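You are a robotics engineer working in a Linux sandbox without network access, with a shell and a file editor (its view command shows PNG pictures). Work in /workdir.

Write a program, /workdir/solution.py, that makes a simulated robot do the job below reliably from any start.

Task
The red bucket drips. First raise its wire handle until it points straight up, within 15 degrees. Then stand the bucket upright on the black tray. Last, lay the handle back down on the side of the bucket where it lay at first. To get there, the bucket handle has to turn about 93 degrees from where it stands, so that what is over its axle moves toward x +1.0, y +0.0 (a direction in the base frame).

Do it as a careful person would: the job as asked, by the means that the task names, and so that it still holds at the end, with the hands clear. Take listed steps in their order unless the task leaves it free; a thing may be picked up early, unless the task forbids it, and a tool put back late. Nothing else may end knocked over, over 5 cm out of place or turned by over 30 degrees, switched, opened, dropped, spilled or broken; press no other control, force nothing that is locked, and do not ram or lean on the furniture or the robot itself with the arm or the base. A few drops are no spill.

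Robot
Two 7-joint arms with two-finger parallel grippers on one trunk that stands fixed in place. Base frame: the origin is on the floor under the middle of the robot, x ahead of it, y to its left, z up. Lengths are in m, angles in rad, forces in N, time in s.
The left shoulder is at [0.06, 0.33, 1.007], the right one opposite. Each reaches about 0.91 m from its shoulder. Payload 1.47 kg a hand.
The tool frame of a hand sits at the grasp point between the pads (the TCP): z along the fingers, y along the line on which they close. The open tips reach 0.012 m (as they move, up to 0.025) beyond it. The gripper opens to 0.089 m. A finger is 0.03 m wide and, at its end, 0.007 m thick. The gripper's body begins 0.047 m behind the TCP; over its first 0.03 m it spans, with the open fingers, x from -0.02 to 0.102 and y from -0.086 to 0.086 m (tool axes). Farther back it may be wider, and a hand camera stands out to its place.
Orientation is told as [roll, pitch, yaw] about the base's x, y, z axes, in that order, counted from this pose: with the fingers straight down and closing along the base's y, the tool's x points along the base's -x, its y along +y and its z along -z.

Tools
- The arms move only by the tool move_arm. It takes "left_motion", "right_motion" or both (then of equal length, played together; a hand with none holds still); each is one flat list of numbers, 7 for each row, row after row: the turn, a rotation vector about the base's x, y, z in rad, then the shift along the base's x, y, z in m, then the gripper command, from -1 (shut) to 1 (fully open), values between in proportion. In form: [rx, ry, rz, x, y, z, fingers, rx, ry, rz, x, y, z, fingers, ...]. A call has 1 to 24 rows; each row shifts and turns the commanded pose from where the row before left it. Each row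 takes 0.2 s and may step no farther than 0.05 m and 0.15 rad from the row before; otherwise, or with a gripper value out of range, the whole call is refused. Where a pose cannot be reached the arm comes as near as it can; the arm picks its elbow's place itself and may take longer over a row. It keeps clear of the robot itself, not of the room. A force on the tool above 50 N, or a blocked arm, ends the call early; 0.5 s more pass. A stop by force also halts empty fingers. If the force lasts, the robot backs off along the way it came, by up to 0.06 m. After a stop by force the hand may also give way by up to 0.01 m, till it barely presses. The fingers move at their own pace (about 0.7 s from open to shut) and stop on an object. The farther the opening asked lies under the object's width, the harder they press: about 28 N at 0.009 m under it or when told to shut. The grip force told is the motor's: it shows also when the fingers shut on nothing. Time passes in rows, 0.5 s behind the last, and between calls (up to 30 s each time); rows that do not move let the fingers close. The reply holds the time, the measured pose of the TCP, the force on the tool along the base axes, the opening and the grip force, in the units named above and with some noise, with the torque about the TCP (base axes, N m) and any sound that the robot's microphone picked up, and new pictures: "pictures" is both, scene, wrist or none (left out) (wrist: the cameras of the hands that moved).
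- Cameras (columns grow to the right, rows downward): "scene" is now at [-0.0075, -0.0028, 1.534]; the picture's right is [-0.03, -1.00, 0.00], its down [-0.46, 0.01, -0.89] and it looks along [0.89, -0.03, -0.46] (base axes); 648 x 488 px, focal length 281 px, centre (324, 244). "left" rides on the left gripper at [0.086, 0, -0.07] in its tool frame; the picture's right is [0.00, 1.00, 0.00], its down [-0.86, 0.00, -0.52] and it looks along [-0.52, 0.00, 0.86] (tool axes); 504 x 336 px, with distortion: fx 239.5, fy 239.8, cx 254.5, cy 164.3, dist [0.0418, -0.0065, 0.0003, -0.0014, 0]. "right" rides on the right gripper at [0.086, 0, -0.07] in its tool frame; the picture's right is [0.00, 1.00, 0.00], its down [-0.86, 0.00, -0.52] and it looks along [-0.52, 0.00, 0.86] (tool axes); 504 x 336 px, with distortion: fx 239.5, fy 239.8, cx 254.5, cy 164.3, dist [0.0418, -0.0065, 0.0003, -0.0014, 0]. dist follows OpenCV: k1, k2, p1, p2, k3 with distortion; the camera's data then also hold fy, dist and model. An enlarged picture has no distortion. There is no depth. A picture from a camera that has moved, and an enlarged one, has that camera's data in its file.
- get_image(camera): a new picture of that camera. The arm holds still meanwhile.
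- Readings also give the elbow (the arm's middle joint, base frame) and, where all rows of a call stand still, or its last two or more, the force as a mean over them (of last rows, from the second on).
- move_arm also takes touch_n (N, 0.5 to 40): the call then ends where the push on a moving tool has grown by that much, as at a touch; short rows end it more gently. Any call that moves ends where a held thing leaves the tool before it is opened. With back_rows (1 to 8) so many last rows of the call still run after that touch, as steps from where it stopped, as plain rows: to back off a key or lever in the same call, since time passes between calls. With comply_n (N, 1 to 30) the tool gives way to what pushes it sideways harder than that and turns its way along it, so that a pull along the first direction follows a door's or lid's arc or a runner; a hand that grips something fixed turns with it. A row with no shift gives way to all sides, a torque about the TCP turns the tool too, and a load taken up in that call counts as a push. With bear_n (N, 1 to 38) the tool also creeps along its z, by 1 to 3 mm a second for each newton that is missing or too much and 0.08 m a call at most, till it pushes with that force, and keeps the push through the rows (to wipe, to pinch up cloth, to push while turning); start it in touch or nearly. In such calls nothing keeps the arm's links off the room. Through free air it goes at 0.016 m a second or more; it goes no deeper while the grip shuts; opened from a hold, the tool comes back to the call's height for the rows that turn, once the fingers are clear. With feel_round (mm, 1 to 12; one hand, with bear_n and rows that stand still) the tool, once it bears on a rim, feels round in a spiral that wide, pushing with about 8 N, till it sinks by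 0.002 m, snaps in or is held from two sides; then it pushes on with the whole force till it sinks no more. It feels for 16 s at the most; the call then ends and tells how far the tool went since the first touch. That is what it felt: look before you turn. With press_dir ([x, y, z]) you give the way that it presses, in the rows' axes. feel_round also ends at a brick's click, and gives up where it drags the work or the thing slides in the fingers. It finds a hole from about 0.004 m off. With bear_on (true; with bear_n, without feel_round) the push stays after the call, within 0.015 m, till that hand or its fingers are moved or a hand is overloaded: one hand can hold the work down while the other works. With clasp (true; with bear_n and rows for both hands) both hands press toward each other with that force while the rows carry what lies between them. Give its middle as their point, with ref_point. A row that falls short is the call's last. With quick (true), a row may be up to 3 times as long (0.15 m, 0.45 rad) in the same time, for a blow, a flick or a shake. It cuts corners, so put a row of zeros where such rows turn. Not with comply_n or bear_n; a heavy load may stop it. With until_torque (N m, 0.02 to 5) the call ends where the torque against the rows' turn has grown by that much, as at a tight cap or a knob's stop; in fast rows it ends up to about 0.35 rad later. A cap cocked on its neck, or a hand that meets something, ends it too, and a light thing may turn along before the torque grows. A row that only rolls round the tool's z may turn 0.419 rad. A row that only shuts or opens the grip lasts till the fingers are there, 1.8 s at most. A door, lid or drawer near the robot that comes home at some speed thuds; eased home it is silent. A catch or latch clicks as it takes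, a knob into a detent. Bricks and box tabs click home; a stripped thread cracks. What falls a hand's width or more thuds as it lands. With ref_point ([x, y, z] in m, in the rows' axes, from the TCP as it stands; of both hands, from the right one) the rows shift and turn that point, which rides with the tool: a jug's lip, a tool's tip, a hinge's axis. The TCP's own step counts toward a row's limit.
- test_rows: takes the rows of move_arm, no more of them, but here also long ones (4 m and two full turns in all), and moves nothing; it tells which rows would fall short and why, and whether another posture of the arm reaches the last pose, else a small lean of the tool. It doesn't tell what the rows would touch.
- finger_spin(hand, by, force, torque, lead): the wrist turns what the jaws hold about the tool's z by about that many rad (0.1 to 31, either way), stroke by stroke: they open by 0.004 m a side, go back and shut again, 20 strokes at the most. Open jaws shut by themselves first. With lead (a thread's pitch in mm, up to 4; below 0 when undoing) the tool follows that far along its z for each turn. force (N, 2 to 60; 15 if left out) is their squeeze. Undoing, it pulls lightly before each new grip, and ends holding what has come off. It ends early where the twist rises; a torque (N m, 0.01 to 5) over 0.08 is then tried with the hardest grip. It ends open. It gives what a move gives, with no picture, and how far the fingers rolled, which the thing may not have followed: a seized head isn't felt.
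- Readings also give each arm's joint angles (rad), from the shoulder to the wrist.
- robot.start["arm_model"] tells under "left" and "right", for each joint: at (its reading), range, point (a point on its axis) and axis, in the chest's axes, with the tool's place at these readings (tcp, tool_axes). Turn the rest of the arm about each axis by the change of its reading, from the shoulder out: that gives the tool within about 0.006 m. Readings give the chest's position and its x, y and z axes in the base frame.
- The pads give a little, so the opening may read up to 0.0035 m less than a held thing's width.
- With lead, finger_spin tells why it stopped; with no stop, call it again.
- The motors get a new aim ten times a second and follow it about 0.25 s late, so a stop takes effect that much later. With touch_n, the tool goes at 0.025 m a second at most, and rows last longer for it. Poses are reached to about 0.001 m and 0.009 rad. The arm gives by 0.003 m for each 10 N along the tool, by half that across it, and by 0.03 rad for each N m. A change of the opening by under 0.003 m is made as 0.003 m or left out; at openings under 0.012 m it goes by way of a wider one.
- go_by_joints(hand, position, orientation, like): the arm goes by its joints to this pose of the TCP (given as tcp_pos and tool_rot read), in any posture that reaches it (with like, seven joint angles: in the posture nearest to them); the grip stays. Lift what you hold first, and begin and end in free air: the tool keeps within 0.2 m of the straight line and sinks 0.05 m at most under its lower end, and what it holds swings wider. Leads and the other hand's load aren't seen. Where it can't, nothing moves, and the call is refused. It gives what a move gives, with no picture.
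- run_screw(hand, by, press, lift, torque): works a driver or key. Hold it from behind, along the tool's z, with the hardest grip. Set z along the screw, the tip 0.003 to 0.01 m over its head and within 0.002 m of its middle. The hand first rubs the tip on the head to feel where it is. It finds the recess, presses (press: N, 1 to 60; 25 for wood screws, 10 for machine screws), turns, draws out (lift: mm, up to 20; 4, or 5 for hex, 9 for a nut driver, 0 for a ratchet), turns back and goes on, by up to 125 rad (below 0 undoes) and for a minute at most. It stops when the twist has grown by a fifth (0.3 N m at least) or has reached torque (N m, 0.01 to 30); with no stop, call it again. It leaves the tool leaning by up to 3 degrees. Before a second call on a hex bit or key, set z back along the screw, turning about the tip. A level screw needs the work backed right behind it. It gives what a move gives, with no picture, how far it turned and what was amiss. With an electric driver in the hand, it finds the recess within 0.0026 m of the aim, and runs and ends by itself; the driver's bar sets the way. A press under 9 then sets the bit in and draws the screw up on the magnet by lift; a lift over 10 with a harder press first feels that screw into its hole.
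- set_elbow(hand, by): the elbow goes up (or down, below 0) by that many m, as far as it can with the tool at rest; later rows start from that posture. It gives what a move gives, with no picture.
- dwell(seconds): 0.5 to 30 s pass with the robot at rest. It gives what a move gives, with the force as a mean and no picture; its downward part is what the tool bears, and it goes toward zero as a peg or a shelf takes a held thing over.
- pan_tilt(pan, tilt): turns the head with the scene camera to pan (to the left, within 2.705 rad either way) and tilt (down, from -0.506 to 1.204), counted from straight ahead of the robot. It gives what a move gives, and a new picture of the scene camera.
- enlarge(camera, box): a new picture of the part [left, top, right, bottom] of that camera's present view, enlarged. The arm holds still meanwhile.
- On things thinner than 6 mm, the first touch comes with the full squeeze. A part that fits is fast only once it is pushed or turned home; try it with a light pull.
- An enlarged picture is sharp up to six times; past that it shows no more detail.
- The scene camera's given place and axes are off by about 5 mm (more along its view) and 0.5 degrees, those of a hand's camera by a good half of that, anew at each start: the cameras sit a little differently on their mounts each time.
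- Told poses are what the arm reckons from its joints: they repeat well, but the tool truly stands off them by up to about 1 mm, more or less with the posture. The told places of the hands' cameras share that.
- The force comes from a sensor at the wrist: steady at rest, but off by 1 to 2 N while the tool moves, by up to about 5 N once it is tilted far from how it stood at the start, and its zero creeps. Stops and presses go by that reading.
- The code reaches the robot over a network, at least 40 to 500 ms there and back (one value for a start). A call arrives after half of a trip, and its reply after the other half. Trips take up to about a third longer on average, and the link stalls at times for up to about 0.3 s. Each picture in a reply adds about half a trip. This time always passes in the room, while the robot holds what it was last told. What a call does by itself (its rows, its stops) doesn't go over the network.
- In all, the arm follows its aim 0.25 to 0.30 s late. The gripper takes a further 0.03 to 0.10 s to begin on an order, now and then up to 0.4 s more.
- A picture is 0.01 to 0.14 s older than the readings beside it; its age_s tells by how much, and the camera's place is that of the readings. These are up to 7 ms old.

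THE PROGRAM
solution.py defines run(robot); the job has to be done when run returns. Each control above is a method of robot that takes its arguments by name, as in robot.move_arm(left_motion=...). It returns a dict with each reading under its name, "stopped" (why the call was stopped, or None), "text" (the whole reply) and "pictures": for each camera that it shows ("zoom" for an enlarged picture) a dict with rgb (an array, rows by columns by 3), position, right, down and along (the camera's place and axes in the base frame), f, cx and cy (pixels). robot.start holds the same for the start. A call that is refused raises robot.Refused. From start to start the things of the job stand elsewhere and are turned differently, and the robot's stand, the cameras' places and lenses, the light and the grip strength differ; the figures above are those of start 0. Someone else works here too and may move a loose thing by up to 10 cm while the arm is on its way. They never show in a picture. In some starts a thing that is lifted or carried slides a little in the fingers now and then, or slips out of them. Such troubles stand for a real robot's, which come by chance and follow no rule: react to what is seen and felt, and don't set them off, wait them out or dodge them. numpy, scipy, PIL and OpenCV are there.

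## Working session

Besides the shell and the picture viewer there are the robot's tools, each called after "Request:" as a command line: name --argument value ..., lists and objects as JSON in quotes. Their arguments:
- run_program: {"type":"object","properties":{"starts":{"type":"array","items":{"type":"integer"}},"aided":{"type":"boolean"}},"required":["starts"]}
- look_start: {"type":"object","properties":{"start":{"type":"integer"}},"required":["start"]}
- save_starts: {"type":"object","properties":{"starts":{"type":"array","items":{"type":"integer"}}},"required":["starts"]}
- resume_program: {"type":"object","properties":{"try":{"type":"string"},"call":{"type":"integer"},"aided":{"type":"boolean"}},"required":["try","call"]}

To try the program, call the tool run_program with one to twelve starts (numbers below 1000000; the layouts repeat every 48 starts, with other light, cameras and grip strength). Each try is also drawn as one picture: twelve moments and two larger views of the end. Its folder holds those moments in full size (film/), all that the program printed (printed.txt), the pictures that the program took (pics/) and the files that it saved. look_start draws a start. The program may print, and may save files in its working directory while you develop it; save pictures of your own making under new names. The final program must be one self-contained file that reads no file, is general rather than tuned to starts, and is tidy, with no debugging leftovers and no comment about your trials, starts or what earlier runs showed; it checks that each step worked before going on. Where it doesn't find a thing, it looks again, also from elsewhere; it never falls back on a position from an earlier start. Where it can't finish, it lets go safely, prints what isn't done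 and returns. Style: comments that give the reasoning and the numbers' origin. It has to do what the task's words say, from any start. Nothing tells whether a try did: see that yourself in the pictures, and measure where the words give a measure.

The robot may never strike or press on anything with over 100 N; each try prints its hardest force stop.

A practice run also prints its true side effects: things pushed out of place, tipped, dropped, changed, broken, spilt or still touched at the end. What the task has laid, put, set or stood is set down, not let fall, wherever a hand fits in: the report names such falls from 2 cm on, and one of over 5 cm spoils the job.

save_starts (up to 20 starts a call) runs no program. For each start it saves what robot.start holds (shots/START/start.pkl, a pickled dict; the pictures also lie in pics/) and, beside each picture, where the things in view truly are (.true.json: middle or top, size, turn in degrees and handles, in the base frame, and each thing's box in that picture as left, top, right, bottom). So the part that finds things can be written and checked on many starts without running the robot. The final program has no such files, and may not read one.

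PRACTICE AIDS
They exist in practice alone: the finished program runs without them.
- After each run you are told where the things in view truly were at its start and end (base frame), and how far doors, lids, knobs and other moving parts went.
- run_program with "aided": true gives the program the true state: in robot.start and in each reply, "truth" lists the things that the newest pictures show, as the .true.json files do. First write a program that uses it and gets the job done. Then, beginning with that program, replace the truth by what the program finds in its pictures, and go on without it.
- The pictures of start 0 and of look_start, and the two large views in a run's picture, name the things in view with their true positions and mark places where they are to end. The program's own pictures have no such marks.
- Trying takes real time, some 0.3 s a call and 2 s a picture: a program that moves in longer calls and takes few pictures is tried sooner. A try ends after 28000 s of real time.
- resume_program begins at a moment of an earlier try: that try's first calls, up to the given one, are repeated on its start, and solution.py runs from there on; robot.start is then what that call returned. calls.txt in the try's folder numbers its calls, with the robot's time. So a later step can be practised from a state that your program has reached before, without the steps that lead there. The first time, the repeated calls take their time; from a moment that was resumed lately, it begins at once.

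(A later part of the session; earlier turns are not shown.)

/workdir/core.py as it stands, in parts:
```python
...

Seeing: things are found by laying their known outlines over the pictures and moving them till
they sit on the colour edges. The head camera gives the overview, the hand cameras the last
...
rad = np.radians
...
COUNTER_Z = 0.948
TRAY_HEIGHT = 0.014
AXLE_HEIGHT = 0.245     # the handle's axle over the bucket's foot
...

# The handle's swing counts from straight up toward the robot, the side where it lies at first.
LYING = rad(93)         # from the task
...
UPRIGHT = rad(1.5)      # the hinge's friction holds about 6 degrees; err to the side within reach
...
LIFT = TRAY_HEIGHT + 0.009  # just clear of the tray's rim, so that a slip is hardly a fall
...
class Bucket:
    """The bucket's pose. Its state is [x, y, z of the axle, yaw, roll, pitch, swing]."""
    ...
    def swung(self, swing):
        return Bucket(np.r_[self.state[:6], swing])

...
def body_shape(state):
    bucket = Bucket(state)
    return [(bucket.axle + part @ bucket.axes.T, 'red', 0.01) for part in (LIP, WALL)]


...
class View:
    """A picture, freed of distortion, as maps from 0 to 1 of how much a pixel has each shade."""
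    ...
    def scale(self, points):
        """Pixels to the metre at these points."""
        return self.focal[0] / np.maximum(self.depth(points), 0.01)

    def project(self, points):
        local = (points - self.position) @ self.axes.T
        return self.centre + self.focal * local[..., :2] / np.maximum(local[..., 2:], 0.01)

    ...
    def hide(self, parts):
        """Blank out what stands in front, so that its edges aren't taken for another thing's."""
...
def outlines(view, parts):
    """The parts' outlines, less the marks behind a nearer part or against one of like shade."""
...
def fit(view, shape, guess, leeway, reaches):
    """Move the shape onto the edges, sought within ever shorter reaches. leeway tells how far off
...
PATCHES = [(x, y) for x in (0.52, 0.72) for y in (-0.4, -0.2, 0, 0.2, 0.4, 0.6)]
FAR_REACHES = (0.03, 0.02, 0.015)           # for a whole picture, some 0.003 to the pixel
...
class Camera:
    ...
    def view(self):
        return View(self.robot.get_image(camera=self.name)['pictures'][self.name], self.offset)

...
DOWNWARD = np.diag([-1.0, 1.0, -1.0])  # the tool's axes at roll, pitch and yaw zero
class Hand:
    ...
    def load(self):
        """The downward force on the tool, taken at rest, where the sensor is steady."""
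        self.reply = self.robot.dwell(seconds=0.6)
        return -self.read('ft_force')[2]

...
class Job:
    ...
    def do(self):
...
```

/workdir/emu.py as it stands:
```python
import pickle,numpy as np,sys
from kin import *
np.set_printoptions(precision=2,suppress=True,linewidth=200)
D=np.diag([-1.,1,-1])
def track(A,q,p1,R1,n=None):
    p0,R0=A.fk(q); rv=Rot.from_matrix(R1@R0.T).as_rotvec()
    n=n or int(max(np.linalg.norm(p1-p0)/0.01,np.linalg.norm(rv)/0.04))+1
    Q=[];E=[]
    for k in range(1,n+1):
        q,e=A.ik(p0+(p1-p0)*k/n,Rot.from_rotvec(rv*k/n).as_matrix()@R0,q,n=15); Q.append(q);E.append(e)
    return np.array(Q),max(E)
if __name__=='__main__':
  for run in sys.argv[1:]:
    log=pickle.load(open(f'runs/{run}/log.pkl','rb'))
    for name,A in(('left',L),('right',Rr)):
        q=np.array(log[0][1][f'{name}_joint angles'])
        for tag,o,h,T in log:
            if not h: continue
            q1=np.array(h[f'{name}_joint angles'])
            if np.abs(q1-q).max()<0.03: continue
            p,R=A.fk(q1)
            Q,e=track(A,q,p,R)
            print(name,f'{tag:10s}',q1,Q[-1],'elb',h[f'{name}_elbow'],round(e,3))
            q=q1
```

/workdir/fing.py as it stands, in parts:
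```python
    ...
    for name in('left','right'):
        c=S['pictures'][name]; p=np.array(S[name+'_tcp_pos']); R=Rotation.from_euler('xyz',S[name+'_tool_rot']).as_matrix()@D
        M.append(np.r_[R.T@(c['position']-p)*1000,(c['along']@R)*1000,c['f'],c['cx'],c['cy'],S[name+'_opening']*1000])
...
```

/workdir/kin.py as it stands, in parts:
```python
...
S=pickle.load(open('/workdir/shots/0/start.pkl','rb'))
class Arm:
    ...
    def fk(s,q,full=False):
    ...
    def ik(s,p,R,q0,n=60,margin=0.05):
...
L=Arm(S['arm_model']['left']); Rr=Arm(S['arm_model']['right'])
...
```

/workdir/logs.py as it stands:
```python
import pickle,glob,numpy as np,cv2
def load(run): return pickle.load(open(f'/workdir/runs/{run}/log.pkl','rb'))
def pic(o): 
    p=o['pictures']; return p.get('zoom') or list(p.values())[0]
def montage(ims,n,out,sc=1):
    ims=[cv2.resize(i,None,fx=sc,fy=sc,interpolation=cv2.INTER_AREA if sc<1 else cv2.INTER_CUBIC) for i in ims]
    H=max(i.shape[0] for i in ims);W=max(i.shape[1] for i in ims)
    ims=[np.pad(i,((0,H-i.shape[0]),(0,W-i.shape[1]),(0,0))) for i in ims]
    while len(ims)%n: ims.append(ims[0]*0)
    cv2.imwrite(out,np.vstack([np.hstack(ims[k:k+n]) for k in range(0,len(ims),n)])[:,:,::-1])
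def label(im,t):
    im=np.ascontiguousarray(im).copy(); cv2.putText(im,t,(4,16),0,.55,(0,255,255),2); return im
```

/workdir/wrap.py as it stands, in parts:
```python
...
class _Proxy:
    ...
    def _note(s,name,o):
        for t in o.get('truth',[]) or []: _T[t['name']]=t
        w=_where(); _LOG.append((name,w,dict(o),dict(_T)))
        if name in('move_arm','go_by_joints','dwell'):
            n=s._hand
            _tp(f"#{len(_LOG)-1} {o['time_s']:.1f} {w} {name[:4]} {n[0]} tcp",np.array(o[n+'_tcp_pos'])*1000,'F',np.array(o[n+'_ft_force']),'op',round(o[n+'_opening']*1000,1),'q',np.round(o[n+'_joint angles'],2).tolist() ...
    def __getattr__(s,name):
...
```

```bash
cd /workdir && cat plan2.py | head -70; python3 - <<'E'
from kin import *
print(L.rng); print(L.p); print(L.a)
import json
for n in range(48):
    T={t['name']:t for t in json.load(open(f'shots/{n}/pics/000_scene.true.json'))['things']}
    b,t=T['bucket'],T['serving tray']
    ref=T.get('butter dish') or {}
    print(n,b['centre'][:2],b['yaw']+90,t['centre'][:2],(t['yaw']+180)%180-90,ref.get('centre'),T.get('counter bin',{}).get('centre'))
E
```

```text
from plan1 import *
def family(A,q,step=0.25,n=14):
    p,R=A.fk(q); out=[q]
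    for sgn in(1,-1):
        qq=q.copy(); prev=None
        for k in range(n*5):
            pp,RR,P,Ax=A.fk(qq,True)
            J=np.vstack([np.cross(Ax,pp-P).T,0.3*Ax.T]); v=np.linalg.svd(J)[2][-1]
            if prev is None: v=v*np.sign(v[0])*sgn
            elif v@prev<0: v=-v
            prev=v
            qq,e=A.ik(p,R,qq+v*step/5)
            if e>1e-3 or (qq<A.rng[:,0]+.06).any() or (qq>A.rng[:,1]-.06).any(): break
            if k%5==4: out=out+[qq] if sgn>0 else [qq]+out
    return out
def worst(o,skip=1):
    o=o[skip:]; return f'{min(k[3] for k in o):.3f}{"!" if max(k[2] for k in o)>.002 else " "}'
if __name__=='__main__':
  qL=np.array([0.86,-1.68,-0.3,2.49,-1.11,1.06,-1.05])
  qL,_=L.ik(np.array([.32,.43,1.33]),ax(1,0,rad(10)),qL)
  cases=[((.688,-.204),(.709,.115)),((.68,-.1),(.668,.354)),((.53,-.15),(.522,.161)),((.63,-.15),(.62,.23))]
  for q in family(L,qL,.35,10):
    s=''
    for yaw,p in((-35,0),(-35,-10)):
      for b,t in cases:
        R=ax(1,rad(yaw),rad(p)); g=np.array([*b,1.338]); T=np.array([*t,1.361])
        s+=worst(seq(L,q,[('pre',g-.08*R[:,2],R),('around',g-.005*R[:,2],R),('lift',g+[0,0,.023],R),('over',T,R)]))
      s+='| '
    for b,t in cases:
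        l=lay(1,t); s+=worst(seq(L,q,[('pre',l[0][1]-.08*l[0][2][:,2],l[0][2])]+l))
    print(q,L.fk(q,True)[2][3],s,flush=True)
[[-3.05433  3.05433]
 [-2.02458  2.05949]
 [-3.05433  3.05433]
 [-0.05236  3.15905]
 [-3.05433  3.05433]
 [-1.65806  3.10669]
 [-3.05433  3.05433]]
[[0.06   0.33   1.007 ]
 [0.06   0.33   1.007 ]
 [0.0489 0.5586 1.19  ]
 [0.0786 0.5324 1.2245]
 [0.275  0.3862 1.4762]
 [0.275  0.3862 1.4762]
 [0.3273 0.3305 1.3795]]
[[ 0.          0.         -1.        ]
 [ 0.99882313  0.04850112  0.        ]
 [ 0.03790014 -0.78010286 -0.62450229]
 [ 0.82349419  0.37839733 -0.42269702]
 [-0.56648005  0.58857927 -0.57677968]
 [ 0.72349782  0.69029792 -0.00629998]
 [ 0.00149996  0.00749978  0.99997075]]
0 [0.644, -0.132] -2.0 [0.659, 0.165] 0.0 [0.675, -0.465, 0.989] None
1 [0.68, -0.15] 0.0 [0.681, 0.19] 2.0 None None
2 [0.68, -0.15] 0.0 [0.665, 0.266] -15.0 None None
3 [0.63, -0.2] 0.0 [0.614, 0.232] -5.0 None None
4 [0.68, -0.1] 0.0 [0.66, 0.257] 11.0 None None
5 [0.63, -0.2] 0.0 [0.621, 0.165] -9.0 None None
6 [0.68, -0.15] 0.0 [0.662, 0.282] -1.0 None None
7 [0.63, -0.2] 0.0 [0.615, 0.182] -4.0 None None
8 [0.63, -0.15] 0.0 [0.615, 0.171] 9.0 [0.675, -0.465, 0.989] None
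9 [0.63, -0.15] 0.0 [0.642, 0.147] 1.0 [0.675, -0.465, 0.989] None
10 [0.53, -0.15] 0.0 [0.522, 0.161] -7.0 [0.575, -0.465, 0.989] None
11 [0.63, -0.15] 0.0 [0.605, 0.18] -15.0 [0.675, -0.465, 0.989] None
12 [0.68, -0.1] 0.0 [0.636, 0.191] 2.0 None None
13 [0.68, -0.2] 0.0 [0.641, 0.118] -8.0 None None
14 [0.63, -0.1] 0.0 [0.592, 0.221] 8.0 [0.675, -0.415, 0.989] None
15 [0.63, -0.2] 0.0 [0.596, 0.126] 3.0 None None
16 [0.63, -0.1] 0.0 [0.607, 0.26] -12.0 [0.675, -0.415, 0.989] None
17 [0.626, -0.089] 13.0 [0.59, 0.322] 2.0 [0.675, -0.465, 0.989] None
18 [0.63, -0.15] 0.0 [0.603, 0.214] 7.0 [0.675, -0.465, 0.989] None
19 [0.615, -0.158] -1.0 [0.659, 0.165] 0.0 [0.675, -0.465, 0.989] None
20 [0.63, -0.15] 0.0 [0.63, 0.308] -6.0 [0.675, -0.465, 0.989] None
21 [0.63, -0.1] 0.0 [0.604, 0.284] -16.0 [0.675, -0.415, 0.989] None
22 [0.68, -0.15] 0.0 [0.663, 0.234] -15.0 None None
23 [0.617, -0.112] -6.0 [0.621, 0.209] 5.0 [0.675, -0.465, 0.989] None
24 [0.68, -0.15] 0.0 [0.657, 0.255] 9.0 None None
25 [0.68, -0.1] 0.0 [0.642, 0.267] -3.0 None None
26 [0.68, -0.1] 0.0 [0.668, 0.354] -6.0 None None
27 [0.68, -0.2] 0.0 [0.644, 0.097] -4.0 None None
28 [0.68, -0.2] 0.0 [0.65, 0.25] 0.0 None None
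29 [0.629, -0.093] 2.0 [0.659, 0.215] 0.0 [0.675, -0.415, 0.989] None
30 [0.68, -0.1] 0.0 [0.679, 0.196] 2.0 None None
31 [0.63, -0.1] 0.0 [0.608, 0.325] 19.0 [0.675, -0.415, 0.989] None
32 [0.68, -0.15] 0.0 [0.671, 0.252] 4.0 None None
33 [0.68, -0.15] 0.0 [0.643, 0.204] -4.0 None None
34 [0.63, -0.2] 0.0 [0.6, 0.112] 9.0 None None
35 [0.68, -0.2] 0.0 [0.669, 0.193] -12.0 None None
36 [0.687, -0.204] -2.0 [0.709, 0.115] 0.0 None None
37 [0.58, -0.1] 0.0 [0.585, 0.251] -2.0 [0.625, -0.415, 0.989] None
38 [0.63, -0.1] 0.0 [0.601, 0.27] -6.0 [0.675, -0.415, 0.989] None
39 [0.68, -0.15] 0.0 [0.653, 0.209] -15.0 None None
40 [0.63, -0.2] 0.0 [0.602, 0.158] 5.0 None None
41 [0.68, -0.2] 0.0 [0.677, 0.177] 7.0 None None
42 [0.68, -0.2] 0.0 [0.646, 0.204] 4.0 None None
43 [0.68, -0.15] 0.0 [0.668, 0.279] 2.0 None None
44 [0.68, -0.15] 0.0 [0.661, 0.157] 3.0 None None
45 [0.63, -0.15] 0.0 [0.627, 0.227] 7.0 [0.675, -0.465, 0.989] None
46 [0.63, -0.2] 0.0 [0.618, 0.216] 8.0 None None
47 [0.63, -0.2] 0.0 [0.592, 0.132] -3.0 None None
```

```bash
cd /workdir && cat > fake.py <<'E'
"""Kinematic dry run of core.py's motions (no vision)."""
import importlib,sys,json,numpy as np
from kin import L,Rr,Rot,S
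from emu import track
import core
from core import *
np.set_printoptions(precision=2,suppress=True,linewidth=220)
class Fake:
    Refused=RuntimeError
    def __init__(s):
        s.A={'left':L,'right':Rr}; s.q={n:np.array(S[f'{n}_joint angles']) for n in s.A}
        s.cmd={n:s.A[n].fk(s.q[n]) for n in s.A}; s.op={n:.0888 for n in s.A}; s.rec=[]; s.tag=''; s.f=0
        s.start=s.reply(); s.start['pictures']={'left':None,'right':None}
    def reply(s):
        o={'stopped':None}
        for n,A in s.A.items():
            p,R,P,_=A.fk(s.q[n],True)
            o.update({n+'_tcp_pos':p,n+'_tool_rot':Rot.from_matrix(R@DOWNWARD).as_euler('xyz'),n+'_opening':s.op[n],n+'_ft_force':[0,0,s.f],n+'_elbow':P[3],n+'_joint angles':s.q[n]})
        return o
    def note(s,n,e):
        A=s.A[n]; q=s.q[n]; p,R,P,Ax=A.fk(q,True)
        J=np.vstack([np.cross(Ax,p-P).T,0.3*Ax.T])
        s.rec.append(dict(tag=s.tag,n=n,q=q.copy(),e=e,p=p,el=P[3],wr=P[4],sv=np.linalg.svd(J)[1][-1],lim=np.minimum(q-A.rng[:,0],A.rng[:,1]-q)))
    def move_arm(s,pictures=None,**k):
        (key,m),=k.items(); n=key.split('_')[0]
        for r in np.reshape(m,(-1,7)):
            p,R=s.cmd[n]; s.cmd[n]=p+r[3:6],Rot.from_rotvec(r[:3]).as_matrix()@R
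            Q,e=track(s.A[n],s.q[n],*s.cmd[n]); s.q[n]=Q[-1]; s.note(n,e)
            s.op[n]=max((r[6]+1)/2*.0888,.0203)
        return s.reply()
    def dwell(s,seconds): s.f+=.7; return s.reply()
    def go_by_joints(s,hand,position,orientation,like):
        s.q[hand],e=s.A[hand].ik(*s.cmd[hand],np.array([-1.45,0.34,2.31,0.74,-0.48,2.58,-1.1])); return s.reply()
    def pan_tilt(s,**k): pass
    def set_elbow(s,hand,by):
        A=s.A[hand]; q=s.q[hand]; z=A.fk(q,True)[2][3][2]+by
        for _ in range(200):
            pp,RR,P,Ax=A.fk(q,True)
            if abs(P[3][2]-z)<.002: break
            v=np.linalg.svd(np.vstack([np.cross(Ax,pp-P).T,0.3*Ax.T]))[2][-1]*.01
            if (A.fk(q+v,True)[2][3][2]-P[3][2])*(z-P[3][2])<0: v=-v
            q,e=A.ik(*s.cmd[hand],q+v)
        s.q[hand]=q; return s.reply()
core.mount_error=lambda p:np.zeros(3)
core.Hand.look=lambda s,e:e
def dry(b,byaw,t,tyaw):
    r=Fake(); job=Job(r); tray=np.r_[t,COUNTER_Z,rad(tyaw)]
    B=Bucket(np.r_[b,COUNTER_Z+AXLE_HEIGHT,rad(byaw),0,0,LYING])
    T=Bucket(np.r_[t,COUNTER_Z+AXLE_HEIGHT+TRAY_HEIGHT,rad(byaw),0,0,UPRIGHT])
    seq=iter([(B,tray),(B.swung(UPRIGHT),tray),(T,tray),(T.swung(LYING),tray)])
    def survey():
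        x=next(seq); r.tag={LYING:'raise',UPRIGHT:'carry'}[x[0].swing] if x[0] is not T else 'lay'
        job.tray=tray
        return x
    job.survey=survey
    job.way_to_tray=lambda cam,bk,*a:(tray[:3]-bk.axle)*[1,1,0]
    import io,contextlib
    f=io.StringIO()
    with contextlib.redirect_stdout(f):
        try: job.do()
        except StopIteration: pass
    return r.rec,[l for l in f.getvalue().split('\n') if l and not l.startswith('The handle')]
def summary(rec):
    s=''
    for tag in('raise','carry','lay'):
        R=[k for k in rec if k['tag']==tag]
        if not R: continue
        lim=np.min([k['lim'] for k in R],0); dq=max(np.abs(a['q']-b['q']).max() for a,b in zip(R,R[1:]))
        s+=f"{tag} {R[0]['n'][0]} sv{min(k['sv'] for k in R):.3f} lim{lim.min():.2f}q{lim.argmin()+1} e{max(k['e'] for k in R)*1000:3.0f} dq{dq:.2f} elx{max([k['el'][0] for k in R if k['el'][2]<1.1]+[-1]):5.2f} q1end{R[-1]['q'][0]:5.2f} | "
    return s
def layout(n):
    T={t['name']:t for t in json.load(open(f'/workdir/shots/{n}/pics/000_scene.true.json'))['things']}
    b,t=T['bucket'],T['serving tray']
    return b['centre'][:2],b['yaw']+90,t['centre'][:2],(t['yaw']+180)%180-90
def one(c):
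    rec,msg=dry(*(layout(c) if isinstance(c,int) else c)); return f'{str(c):40s}'+summary(rec)+str(msg or '')
CASES=[10,20,36,17,37,47,14,26,31,2,((.63,-.15),0,(.56,.33),0),((.53,-.15),0,(.47,.16),0),((.53,-.15),0,(.50,.25),0),((.53,-.15),0,(.52,.06),0),((.63,-.2),15,(.56,.12),0),((.63,-.2),-15,(.56,.22),0),((.69,-.3),0,(.66,.2),0),((.55,-.1),0,(.66,.2),0),((.63,.01),0,(.66,.3),0),((.63,-.25),0,(.63,-.01),0),((.68,-.1),0,(.67,.42),0)]
if __name__=='__main__':
    from multiprocessing import Pool
    for l in Pool().map(one,CASES): print(l)
E
nproc; time OMP_NUM_THREADS=1 python3 fake.py
```

```text
2
10                                      raise r sv0.074 lim0.05q3 e 10 dq1.61 elx 0.34 q1end-1.40 | carry l sv0.107 lim0.10q3 e  0 dq0.11 elx 0.22 q1end-1.64 | lay l sv0.077 lim0.05q3 e160 dq1.59 elx 0.36 q1end-1.40 | 
20                                      raise r sv0.098 lim0.05q3 e  0 dq0.15 elx 0.15 q1end-1.40 | carry l sv0.100 lim0.11q3 e  0 dq0.09 elx 0.29 q1end-1.71 | lay l sv0.090 lim0.19q4 e  0 dq0.19 elx 0.04 q1end-1.86 | 
36                                      raise r sv0.097 lim0.05q3 e  0 dq0.16 elx 0.20 q1end-1.40 | carry l sv0.052 lim0.12q3 e  0 dq0.15 elx 0.32 q1end-1.68 | lay l sv0.073 lim0.26q3 e  0 dq0.20 elx 0.07 q1end-1.80 | 
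17                                      raise r sv0.091 lim0.05q3 e  0 dq0.13 elx 0.20 q1end-1.40 | carry l sv0.109 lim0.11q3 e  0 dq0.12 elx 0.22 q1end-1.68 | lay l sv0.092 lim0.05q3 e  0 dq0.25 elx 0.06 q1end-1.61 | 
37                                      raise r sv0.100 lim0.10q3 e  0 dq0.17 elx 0.10 q1end-1.51 | carry l sv0.104 lim0.11q3 e  0 dq0.08 elx 0.27 q1end-1.66 | lay l sv0.086 lim0.13q3 e  0 dq0.19 elx 0.05 q1end-1.70 | 
47                                      raise r sv0.087 lim0.05q3 e  0 dq0.15 elx 0.16 q1end-1.40 | carry l sv0.092 lim0.11q3 e  0 dq0.10 elx 0.27 q1end-1.65 | lay l sv0.099 lim0.07q3 e  0 dq0.21 elx 0.07 q1end-1.59 | 
14                                      raise r sv0.098 lim0.06q3 e  0 dq0.16 elx 0.14 q1end-1.42 | carry l sv0.107 lim0.11q3 e  0 dq0.09 elx 0.30 q1end-1.61 | lay l sv0.091 lim0.12q3 e  0 dq0.21 elx 0.07 q1end-1.63 | 
26                                      raise r sv0.096 lim0.05q3 e  0 dq0.17 elx 0.18 q1end-1.40 | carry l sv0.098 lim0.12q3 e  0 dq0.09 elx 0.34 q1end-1.65 | lay l sv0.100 lim0.22q2 e  0 dq0.18 elx 0.07 q1end-1.87 | 
31                                      raise r sv0.098 lim0.06q3 e  0 dq0.16 elx 0.14 q1end-1.42 | carry l sv0.108 lim0.11q3 e  0 dq0.08 elx 0.30 q1end-1.65 | lay l sv0.080 lim0.11q2 e  0 dq0.15 elx 0.06 q1end-1.79 | 
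2                                       raise r sv0.103 lim0.05q3 e  0 dq0.16 elx 0.19 q1end-1.40 | carry l sv0.086 lim0.12q3 e  0 dq0.10 elx 0.32 q1end-1.68 | lay l sv0.102 lim0.26q3 e  0 dq0.19 elx 0.06 q1end-1.84 | 
((0.63, -0.15), 0, (0.56, 0.33), 0)     raise r sv0.098 lim0.05q3 e  0 dq0.15 elx 0.15 q1end-1.40 | carry l sv0.105 lim0.11q3 e  0 dq0.09 elx 0.28 q1end-1.62 | lay l sv0.064 lim0.05q2 e  0 dq0.21 elx 0.06 q1end-2.04 | 
((0.53, -0.15), 0, (0.47, 0.16), 0)     raise r sv0.074 lim0.05q3 e 10 dq1.61 elx 0.34 q1end-1.40 | carry l sv0.120 lim0.10q3 e  0 dq0.10 elx 0.23 q1end-1.52 | lay l sv0.073 lim0.05q3 e161 dq1.59 elx 0.36 q1end-1.40 | 
((0.53, -0.15), 0, (0.5, 0.25), 0)      raise r sv0.074 lim0.05q3 e 10 dq1.61 elx 0.34 q1end-1.40 | carry l sv0.113 lim0.10q3 e  0 dq0.09 elx 0.23 q1end-1.63 | lay l sv0.059 lim0.05q3 e160 dq1.59 elx 0.36 q1end-1.40 | 
((0.53, -0.15), 0, (0.52, 0.06), 0)     raise r sv0.074 lim0.05q3 e 10 dq1.61 elx 0.34 q1end-1.40 | carry l sv0.115 lim0.10q3 e  0 dq0.10 elx 0.23 q1end-1.58 | lay l sv0.099 lim0.05q3 e160 dq1.59 elx 0.36 q1end-1.40 | 
((0.63, -0.2), 15, (0.56, 0.12), 0)     raise r sv0.080 lim0.05q2 e  0 dq0.13 elx 0.15 q1end-1.46 | carry l sv0.087 lim0.11q3 e  0 dq0.14 elx 0.19 q1end-1.56 | lay l sv0.093 lim0.05q3 e  0 dq0.22 elx 0.12 q1end-1.40 | 
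((0.63, -0.2), -15, (0.56, 0.22), 0)    raise r sv0.095 lim0.10q3 e  0 dq0.19 elx 0.10 q1end-1.47 | carry l sv0.085 lim0.11q3 e  0 dq0.10 elx 0.31 q1end-1.61 | lay l sv0.067 lim0.05q2 e  0 dq0.15 elx 0.08 q1end-1.96 | 
((0.69, -0.3), 0, (0.66, 0.2), 0)       raise r sv0.084 lim0.05q2 e  0 dq0.14 elx 0.20 q1end-1.40 | carry l sv0.011 lim0.05q3 e 41 dq0.61 elx 0.36 q1end-1.40 | lay l sv0.100 lim0.10q3 e  0 dq0.17 elx 0.15 q1end-1.54 | ['Setback: the left hand fell short of its goal.', 'While letting go, the left hand fell short of its goal.']
((0.55, -0.1), 0, (0.66, 0.2), 0)       raise r sv0.104 lim0.05q3 e  0 dq0.17 elx 0.10 q1end-1.48 | carry l sv0.095 lim0.11q3 e  0 dq0.09 elx 0.27 q1end-1.66 | lay l sv0.099 lim0.25q2 e  0 dq0.19 elx 0.07 q1end-1.77 | 
((0.63, 0.01), 0, (0.66, 0.3), 0)       raise l sv0.050 lim0.10q3 e  0 dq0.34 elx 0.12 q1end-1.52 | carry l sv0.098 lim0.16q3 e  0 dq0.09 elx 0.29 q1end-1.68 | lay l sv0.099 lim0.26q4 e  0 dq0.20 elx 0.06 q1end-1.86 | 
((0.63, -0.25), 0, (0.63, -0.01), 0)    raise r sv0.075 lim0.05q3 e  0 dq0.14 elx 0.17 q1end-1.40 | carry r sv0.138 lim0.05q3 e  0 dq0.15 elx 0.28 q1end-1.40 | lay r sv0.063 lim0.05q3 e  0 dq0.23 elx 0.15 q1end-1.40 | 
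((0.68, -0.1), 0, (0.67, 0.42), 0)      raise r sv0.096 lim0.05q3 e  0 dq0.17 elx 0.18 q1end-1.40 | carry l sv0.098 lim0.12q3 e  0 dq0.11 elx 0.34 q1end-1.66 | lay l sv0.101 lim0.09q2 e  0 dq0.23 elx 0.08 q1end-1.88 | 
real	0m5.796s
user	0m9.782s
sys	0m0.103s
```

```bash
cd /workdir && cat > fitik.py <<'E'
from kin import *
from logs import load
import glob
np.set_printoptions(precision=2,suppress=True,linewidth=220)
segs=[]
for r in ('016_start10','016_start20','016_start36'):
    Lg=load(r); last={n:np.array(Lg[0][2][n+'_joint angles']) for n in('left','right')}; k=0
    for name,w,o,T in Lg[:110]:
        for n in last:
            if n+'_joint angles' not in o: continue
            q=np.array(o[n+'_joint angles'])
            if np.abs(q-last[n]).max()>.15 and name=='move_arm' and ('park' in w or w in('unfold','withdraw','survey') or np.linalg.norm((L if n=='left' else Rr).fk(last[n])[0][:2]*[1,1 if n=='left' else -1]-[.36,.42])<.01):
                segs.append((r,w,n,last[n],q))
            last[n]=q
print(len(segs))
def run(A,q,q1,par):
    p0,R0=A.fk(q); p1,R1=A.fk(q1); rv=Rot.from_matrix(R1@R0.T).as_rotvec()
    rows=int(max(np.linalg.norm(p1-p0)/0.04,np.linalg.norm(rv)/0.12))+1; n=rows*2
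    mid=A.rng.mean(1); half=np.diff(A.rng,axis=1)[:,0]/2
    W=np.exp(par[:7]); 
    for k in range(1,n+1):
        p=p0+(p1-p0)*k/n; R=Rot.from_rotvec(rv*k/n).as_matrix()@R0
        for it in range(3):
            pp,RR,P,Ax=A.fk(q,True); e=np.r_[p-pp,0.3*Rot.from_matrix(R@RR.T).as_rotvec()]
            J=np.vstack([np.cross(Ax,pp-P).T,0.3*Ax.T]); u=(q-mid)/half
            g=(-par[7]*u-par[8]*np.sign(u)*np.maximum(par[9]-(half-abs(q-mid)),0))*(it==0)
            Jp=(J/W).T@np.linalg.inv((J/W)@J.T+1e-5*np.eye(6))
            q=np.clip(q+g+Jp@(e-J@g),A.rng[:,0],A.rng[:,1])
    return q
def res(par): return np.concatenate([run(L if n=='left' else Rr,a,b,par)-b for r,w,n,a,b in segs if not(r=='016_start10' and b[0]>0 and w!='unfold')]+[par[:7]*.02])
p=np.r_[np.zeros(7),0,0,.5]; print('rms0',np.sqrt(np.mean(res(p)**2)))
s=least_squares(res,np.r_[np.zeros(7),0.001,0.01,.5],max_nfev=12,x_scale=np.r_[np.ones(7),.01,.05,.2],loss='soft_l1',f_scale=.05); print(s.x.round(4).tolist(),np.sqrt(np.mean(s.fun**2)))
for r,w,n,a,b in segs: print(r[4:],w,n[0],b,run(L if n=='left' else Rr,a,b,s.x)-b)
E
time OMP_NUM_THREADS=1 python3 fitik.py
```

```text
45
rms0 0.08279594220738412
[-0.0527, -0.1221, 0.527, 0.0934, 0.1106, -0.2363, -0.3551, 0.0173, 0.1818, 0.2577] 0.0258288323369344
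start10 unfold l [ 1.05 -0.2  -0.68  0.79 -0.2   2.5  -1.36] [-0.03  0.    0.02  0.    0.01 -0.   -0.01]
start10 park l [-1.73  1.81  2.81  2.3  -1.22  1.08 -1.27] [ 0.  0.  0. -0. -0.  0.  0.]
start10 unfold r [ 0.61 -0.16 -0.42  0.81 -0.11  2.47 -1.46] [ 0.03 -0.   -0.02 -0.   -0.01  0.    0.01]
start10 park r [-1.72  1.81  2.81  2.3  -1.22  1.08 -1.26] [-0.01 -0.   -0.    0.    0.   -0.01 -0.  ]
start10 raise_handle r [-1.28  1.19  3.04  2.9  -1.64  1.84  0.15] [-0.21 -0.    0.02  0.    0.08 -0.18  0.01]
start10 withdraw r [-1.12  0.86  2.63  1.87 -1.57  1.67 -0.44] [ 0.  0. -0.  0. -0.  0. -0.]
start10 withdraw/park r [-1.54  1.86  2.92  2.29 -1.34  1.24 -1.22] [ 0.08  0.02  0.05 -0.   -0.05  0.07  0.01]
start10 carry l [-1.06  0.48  2.18  1.92 -2.16  0.62  0.14] [-0.03 -0.02  0.01 -0.    0.   -0.02  0.02]
start10 withdraw l [-1.84  1.16  2.4   2.35 -1.61  0.24 -0.71] [-0. -0.  0. -0.  0. -0.  0.]
start10 withdraw/park l [-2.    1.7   2.67  2.32 -0.98  0.84 -1.4 ] [-0. -0. -0.  0.  0. -0. -0.]
start10 lay_handle l [-2.11  0.6   2.97  1.88 -1.    1.11 -0.6 ] [ 0.05  0.   -0.02 -0.   -0.03  0.02  0.01]
start10 withdraw l [-1.1   1.2   3.06  2.87 -1.61  2.01  0.09] [-0.16 -0.   -0.    0.    0.06 -0.14  0.  ]
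start10 withdraw/park l [ 0.12  1.8   3.06  2.98 -3.05  2.74 -1.43] [-1.18  0.01 -0.01 -0.12  1.32 -0.88  0.86]
start20 unfold l [ 1.05 -0.18 -0.69  0.78 -0.2   2.5  -1.36] [-0.03  0.    0.02  0.    0.01 -0.   -0.01]
start20 park l [-1.72  1.81  2.81  2.31 -1.22  1.08 -1.27] [ 0.  0.  0. -0. -0.  0.  0.]
start20 unfold r [ 0.61 -0.15 -0.43  0.8  -0.1   2.48 -1.46] [ 0.03 -0.   -0.02 -0.   -0.01  0.    0.01]
start20 park r [-1.73  1.81  2.81  2.31 -1.22  1.08 -1.26] [ 0.01  0.    0.01 -0.   -0.01  0.01  0.  ]
start20 raise_handle r [-1.83  1.02  2.92  2.8  -1.84  1.23  0.23] [ 0.05  0.01 -0.03  0.   -0.01  0.04 -0.01]
start20 withdraw r [-1.45  0.55  2.4   1.7  -1.29  1.15 -0.57] [ 0.04  0.02 -0.01 -0.   -0.03  0.03  0.01]
start20 withdraw/park r [-1.81  1.79  2.76  2.31 -1.16  1.01 -1.3 ] [ 0.03  0.01  0.02 -0.   -0.02  0.03  0.01]
start20 carry l [-0.68  0.63  1.83  1.73 -2.26  0.62 -0.  ] [ 0.  0.  0.  0. -0.  0. -0.]
start20 withdraw l [-1.7   1.46  2.23  2.13 -1.15  0.43 -1.54] [-0.01 -0.01 -0.    0.    0.01 -0.01 -0.01]
start20 withdraw/park l [-2.08  1.67  2.64  2.35 -0.91  0.77 -1.44] [-0.01 -0.01 -0.    0.    0.02 -0.01 -0.01]
start20 lay_handle l [-2.07  0.76  2.54  1.86 -0.96  0.88 -1.02] [ 0.02  0.01 -0.   -0.   -0.01  0.01  0.01]
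start20 withdraw l [-2.79  1.57  2.58  2.98 -1.71  0.29 -0.45] [ 0.  0. -0.  0. -0.  0. -0.]
start20 withdraw/park l [-2.13  1.64  2.62  2.35 -0.84  0.73 -1.48] [-0. -0. -0.  0.  0. -0. -0.]
start36 unfold l [ 1.05 -0.21 -0.67  0.8  -0.21  2.49 -1.35] [-0.03  0.01  0.02  0.    0.01 -0.   -0.01]
start36 park l [-1.73  1.81  2.81  2.3  -1.22  1.08 -1.26] [ 0.  0.  0. -0. -0.  0.  0.]
start36 unfold r [ 0.61 -0.15 -0.43  0.8  -0.1   2.48 -1.46] [ 0.03 -0.   -0.02 -0.   -0.01  0.    0.01]
start36 park r [-1.72  1.81  2.81  2.3  -1.22  1.09 -1.27] [-0. -0. -0.  0.  0. -0. -0.]
start36 raise_handle r [-1.75  1.1   2.59  2.77 -2.1   1.24  0.15] [ 0.04  0.02 -0.02  0.   -0.01  0.03 -0.02]
start36 withdraw r [-1.25  0.63  2.19  1.59 -1.4   1.16 -0.65] [-0.03 -0.02 -0.    0.    0.03 -0.03 -0.  ]
start36 withdraw/park r [-1.82  1.78  2.75  2.31 -1.16  1.   -1.3 ] [ 0.02  0.01  0.01 -0.   -0.01  0.01  0.01]
start36 carry l [-0.28  0.9   1.65  1.4  -2.33  0.54 -0.27] [ 0.    0.02  0.02  0.   -0.01  0.02 -0.02]
start36 withdraw l [-1.3   0.98  2.03  1.92 -1.95  0.18 -0.54] [-0.02 -0.04 -0.01 -0.01 -0.01 -0.04  0.05]
start36 withdraw/park l [-2.02  1.7   2.67  2.33 -0.97  0.82 -1.4 ] [-0.01 -0.01 -0.    0.    0.01 -0.01 -0.01]
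start36 survey l [-1.58  1.17  2.78  1.89 -0.5   1.2  -1.54] [ 0.  0.  0. -0. -0.  0.  0.]
start36 survey/park l [-2.02  1.69  2.66  2.33 -0.97  0.82 -1.4 ] [-0.02 -0.01 -0.01  0.    0.02 -0.02 -0.02]
start36 survey r [-1.41  1.22  2.8   1.86 -0.66  1.29 -1.45] [-0.03 -0.01 -0.01  0.    0.03 -0.01 -0.02]
start36 survey/park r [-1.88  1.76  2.72  2.32 -1.1   0.94 -1.33] [ 0.  0.  0. -0. -0.  0.  0.]
start36 survey l [-1.58  1.16  2.78  1.88 -0.5   1.2  -1.54] [ 0.01  0.    0.   -0.   -0.01  0.    0.  ]
start36 survey/park l [-2.02  1.7   2.66  2.33 -0.98  0.82 -1.39] [-0.03 -0.01 -0.01  0.    0.03 -0.02 -0.02]
start36 survey r [-1.46  1.2   2.79  1.87 -0.61  1.26 -1.48] [-0.02 -0.01 -0.    0.    0.02 -0.01 -0.01]
start36 survey/park r [-1.88  1.75  2.72  2.31 -1.1   0.94 -1.33] [-0.04 -0.02 -0.02  0.    0.04 -0.04 -0.02]
start36 survey l [-1.58  1.16  2.78  1.88 -0.51  1.2  -1.54] [ 0.  0.  0. -0. -0.  0.  0.]
real	0m56.635s
user	0m56.388s
sys	0m0.183s
```

```bash
cd /workdir && cat > t_tray.py <<'E'
import sys,json,pickle,numpy as np,copy
from core import *
from logs import load,pic
from multiprocessing import Pool
def shot(n):
    S=pickle.load(open(f'shots/{n}/start.pkl','rb'))
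    T={t['name']:t for t in json.load(open(f'shots/{n}/pics/000_scene.true.json'))['things']}
    return S,T
def sums(view,shape,guesses,spread,step):
    ticks=np.arange(-spread,spread+step/2,step); shifts=np.array([(x,y,0) for x in ticks for y in ticks])
    S=np.zeros((len(guesses),len(shifts))); N=S.copy(); I=S.copy()
    for k,guess in enumerate(guesses):
        parts=shape(guess)
        for line,(points,shade,_) in zip(outlines(view,parts),parts):
            marks=line.marks(points); pixels=view.project(marks+shifts[:,None]); across=step*view.scale(marks)[:,None]*line.normals
            a=view.shade(shade,pixels-across); d=a-view.shade(shade,pixels+across)
            S[k]+=np.nansum(d,1); N[k]+=np.isfinite(d).sum(1)
    return S,N,np.array([[np.r_[g[:3]+s,g[3]] for s in shifts] for g in guesses])
NORM={'sum':lambda S,N:S,'sqrt':lambda S,N:S/np.sqrt(N+1),'+15':lambda S,N:S/(N+15),'+30':lambda S,N:S/(N+30),'+60':lambda S,N:S/(N+60)}
def test(picture,tray,bucket):
    v=View(picture); v.hide(body_shape(bucket))
    S,N,G=sums(v,tray_shape,[np.r_[p,COUNTER_Z,rad(y)] for p in PATCHES for y in range(-75,91,15)],.1,.01)
    near=np.linalg.norm(G[...,:2]-tray[:2],axis=2)<.04
    return [f(S,N)[near].max()/f(S,N)[~near].max() for f in NORM.values()]
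def one(n):
    S,T=shot(n); t=T['serving tray']; tray=np.array(t['centre']); rng=np.random.default_rng(n); o=[]
    for d,z in(((-.035,0),LIFT),((-.05,-.03),LIFT),((-.003,0),TRAY_HEIGHT)):
        o.append(test(S['pictures']['scene'],tray,np.r_[tray[:2]+d,COUNTER_Z+AXLE_HEIGHT+z,0,0,0,0]))
    return o
if __name__=='__main__':
    np.set_printoptions(precision=2,suppress=True,linewidth=200)
    for r in ('016_start10','016_start20','016_start36'):
        for k,(name,w,o,T) in enumerate(load(r)[:110]):
            if name=='get_image' and 'find_tray' in w and 'scene' in o['pictures']:
                print(r,k,w,np.array(test(pic(o),np.array(T['serving tray']['centre']),np.r_[T['bucket handle']['pivot'],0,0,0,0])))
    R=np.array(Pool().map(one,range(48)))
    print(list(NORM)); print((R<1).sum(0)); print(R.min(0)); print(np.median(R,0))
E
time OMP_NUM_THREADS=1 python3 t_tray.py
```

```text
016_start10 10 survey/find_tray [2.05 1.95 1.81 1.84 1.89]
016_start10 27 survey/find_tray [2.06 1.95 1.81 1.84 1.89]
016_start10 40 carry/way_to_tray/find_tray [0.99 1.37 1.3  1.34 1.38]
016_start10 45 carry/way_to_tray/find_tray [0.76 1.16 1.08 1.13 1.2 ]
016_start10 50 carry/way_to_tray/find_tray [0.92 1.18 1.15 1.16 1.18]
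016_start10 56 carry/way_to_tray/find_tray [1.26 1.33 1.19 1.28 1.32]
016_start10 83 survey/find_tray [0.93 1.23 1.12 1.16 1.22]
016_start10 88 survey/find_tray [1.14 1.24 1.17 1.2  1.24]
016_start10 105 survey/find_tray [1.06 1.34 1.28 1.32 1.34]
016_start20 10 survey/find_tray [1.62 1.62 1.62 1.62 1.62]
016_start20 27 survey/find_tray [1.61 1.61 1.61 1.61 1.61]
016_start20 41 carry/way_to_tray/find_tray [1.14 1.38 1.49 1.44 1.38]
016_start20 47 carry/way_to_tray/find_tray [1.22 1.32 1.31 1.31 1.32]
016_start20 69 survey/find_tray [1.01 1.3  1.3  1.3  1.3 ]
016_start20 86 survey/find_tray [1.01 1.3  1.31 1.3  1.3 ]
016_start36 10 survey/find_tray [1.58 1.58 1.58 1.58 1.58]
016_start36 27 survey/find_tray [1.59 1.59 1.59 1.59 1.59]
016_start36 40 carry/way_to_tray/find_tray [0.54 1.01 1.01 1.01 1.02]
016_start36 45 carry/way_to_tray/find_tray [0.66 1.01 1.   1.01 1.03]
016_start36 50 carry/way_to_tray/find_tray [0.69 0.98 0.98 0.98 0.99]
['sum', 'sqrt', '+15', '+30', '+60']
[[16  0  0  0  0]
 [47 13 13 10 12]
 [ 3  0  1  0  0]]
[[0.74 1.08 1.07 1.13 1.13]
 [0.37 0.83 0.9  0.9  0.83]
 [0.96 1.19 1.   1.09 1.2 ]]
[[1.04 1.45 1.32 1.45 1.48]
 [0.63 1.04 1.03 1.05 1.07]
 [1.33 1.41 1.2  1.35 1.45]]
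real	1m4.187s
user	1m52.351s
sys	0m0.614s
```

```bash
cd /workdir && cat > t_tray2.py <<'E'
from t_tray import *
import time
def test2(picture,tray,bucket):
    v=View(picture); v.hide(body_shape(bucket)); out=[]
    for p in PATCHES:
        S,N,G=sums(v,tray_shape,[np.r_[p,COUNTER_Z,rad(y)] for y in range(-75,91,15)],.1,.01)
        g=G[np.unravel_index((S/(N+30)).argmax(),S.shape)]
        st,(m,)=fit(v,tray_shape,g,[0.03,0.03,0.001,0.2],FAR_REACHES)
        S,N,G=sums(v,tray_shape,[st],0,.006)
        out.append((np.linalg.norm(st[:2]-tray[:2])<.03,m,(S/(N+30))[0,0],(S/(N+10))[0,0]))
    out=np.array(out); t=out[:,0]>0
    if not t.any(): return [0]*6
    return np.r_[out[t,1:].max(0),out[~t,1:].max(0)]
def one(n):
    S,T=shot(n); t=T['serving tray']; tray=np.array(t['centre']); o=[]
    for d,z in(((-.035,0),LIFT),((-.05,-.03),LIFT),((-.003,0),TRAY_HEIGHT)):
        o.append(test2(S['pictures']['scene'],tray,np.r_[tray[:2]+d,COUNTER_Z+AXLE_HEIGHT+z,0,0,0,0]))
    return o
if __name__=='__main__':
    np.set_printoptions(precision=2,suppress=True,linewidth=200)
    for r in ('016_start10','016_start20','016_start36'):
        for k,(name,w,o,T) in enumerate(load(r)[:110]):
            if name=='get_image' and 'find_tray' in w and 'scene' in o['pictures']:
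                t0=time.time()
                print(r,k,w,np.array(test2(pic(o),np.array(T['serving tray']['centre']),np.r_[T['bucket handle']['pivot'],0,0,0,0])),round(time.time()-t0,1))
    R=np.array(Pool().map(one,range(48)))
    Q=R[...,:3]/(R[...,3:]+1e-9)
    print((Q<1).sum(0)); print(Q.min(0)); print(np.median(Q,0))
E
time OMP_NUM_THREADS=1 python3 t_tray2.py
```

```text
016_start10 10 survey/find_tray [1.   0.55 0.63 0.74 0.24 0.28] 0.7
016_start10 27 survey/find_tray [1.   0.55 0.63 0.75 0.24 0.28] 0.8
016_start10 40 carry/way_to_tray/find_tray [1.   0.47 0.62 0.73 0.33 0.43] 0.7
016_start10 45 carry/way_to_tray/find_tray [1.   0.41 0.54 0.74 0.29 0.39] 0.8
016_start10 50 carry/way_to_tray/find_tray [0.98 0.46 0.6  0.69 0.32 0.42] 0.8
016_start10 56 carry/way_to_tray/find_tray [1.   0.5  0.63 0.74 0.36 0.47] 0.7
016_start10 83 survey/find_tray [1.   0.47 0.59 0.74 0.32 0.42] 0.7
016_start10 88 survey/find_tray [0.99 0.5  0.63 0.71 0.34 0.44] 0.7
016_start10 105 survey/find_tray [0.85 0.4  0.51 0.73 0.34 0.45] 0.7
016_start20 10 survey/find_tray [1.   0.62 0.71 0.68 0.29 0.34] 0.7
016_start20 27 survey/find_tray [1.   0.62 0.71 0.68 0.29 0.33] 0.7
016_start20 41 carry/way_to_tray/find_tray [1.   0.5  0.66 0.72 0.32 0.41] 0.7
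016_start20 47 carry/way_to_tray/find_tray [0.95 0.46 0.58 0.74 0.32 0.4 ] 0.7
016_start20 69 survey/find_tray [0.95 0.44 0.56 0.75 0.31 0.4 ] 0.7
016_start20 86 survey/find_tray [0.92 0.43 0.56 0.75 0.31 0.4 ] 0.7
016_start36 10 survey/find_tray [0.93 0.49 0.56 0.68 0.26 0.3 ] 0.7
016_start36 27 survey/find_tray [0.93 0.49 0.56 0.69 0.26 0.3 ] 0.8
016_start36 40 carry/way_to_tray/find_tray [0.94 0.29 0.43 0.66 0.21 0.24] 0.7
016_start36 45 carry/way_to_tray/find_tray [0.93 0.34 0.48 0.49 0.24 0.27] 0.7
016_start36 50 carry/way_to_tray/find_tray [0.48 0.16 0.21 1.   0.33 0.49] 0.7
[[ 9  0  0]
 [30  5  5]
 [ 8  0  0]]
[[1.   1.2  1.09]
 [0.   0.   0.  ]
 [1.   1.21 1.03]]
[[1.41 1.87 1.75]
 [1.   1.3  1.16]
 [1.38 1.66 1.42]]
real	1m8.690s
user	1m59.403s
sys	0m0.509s
```

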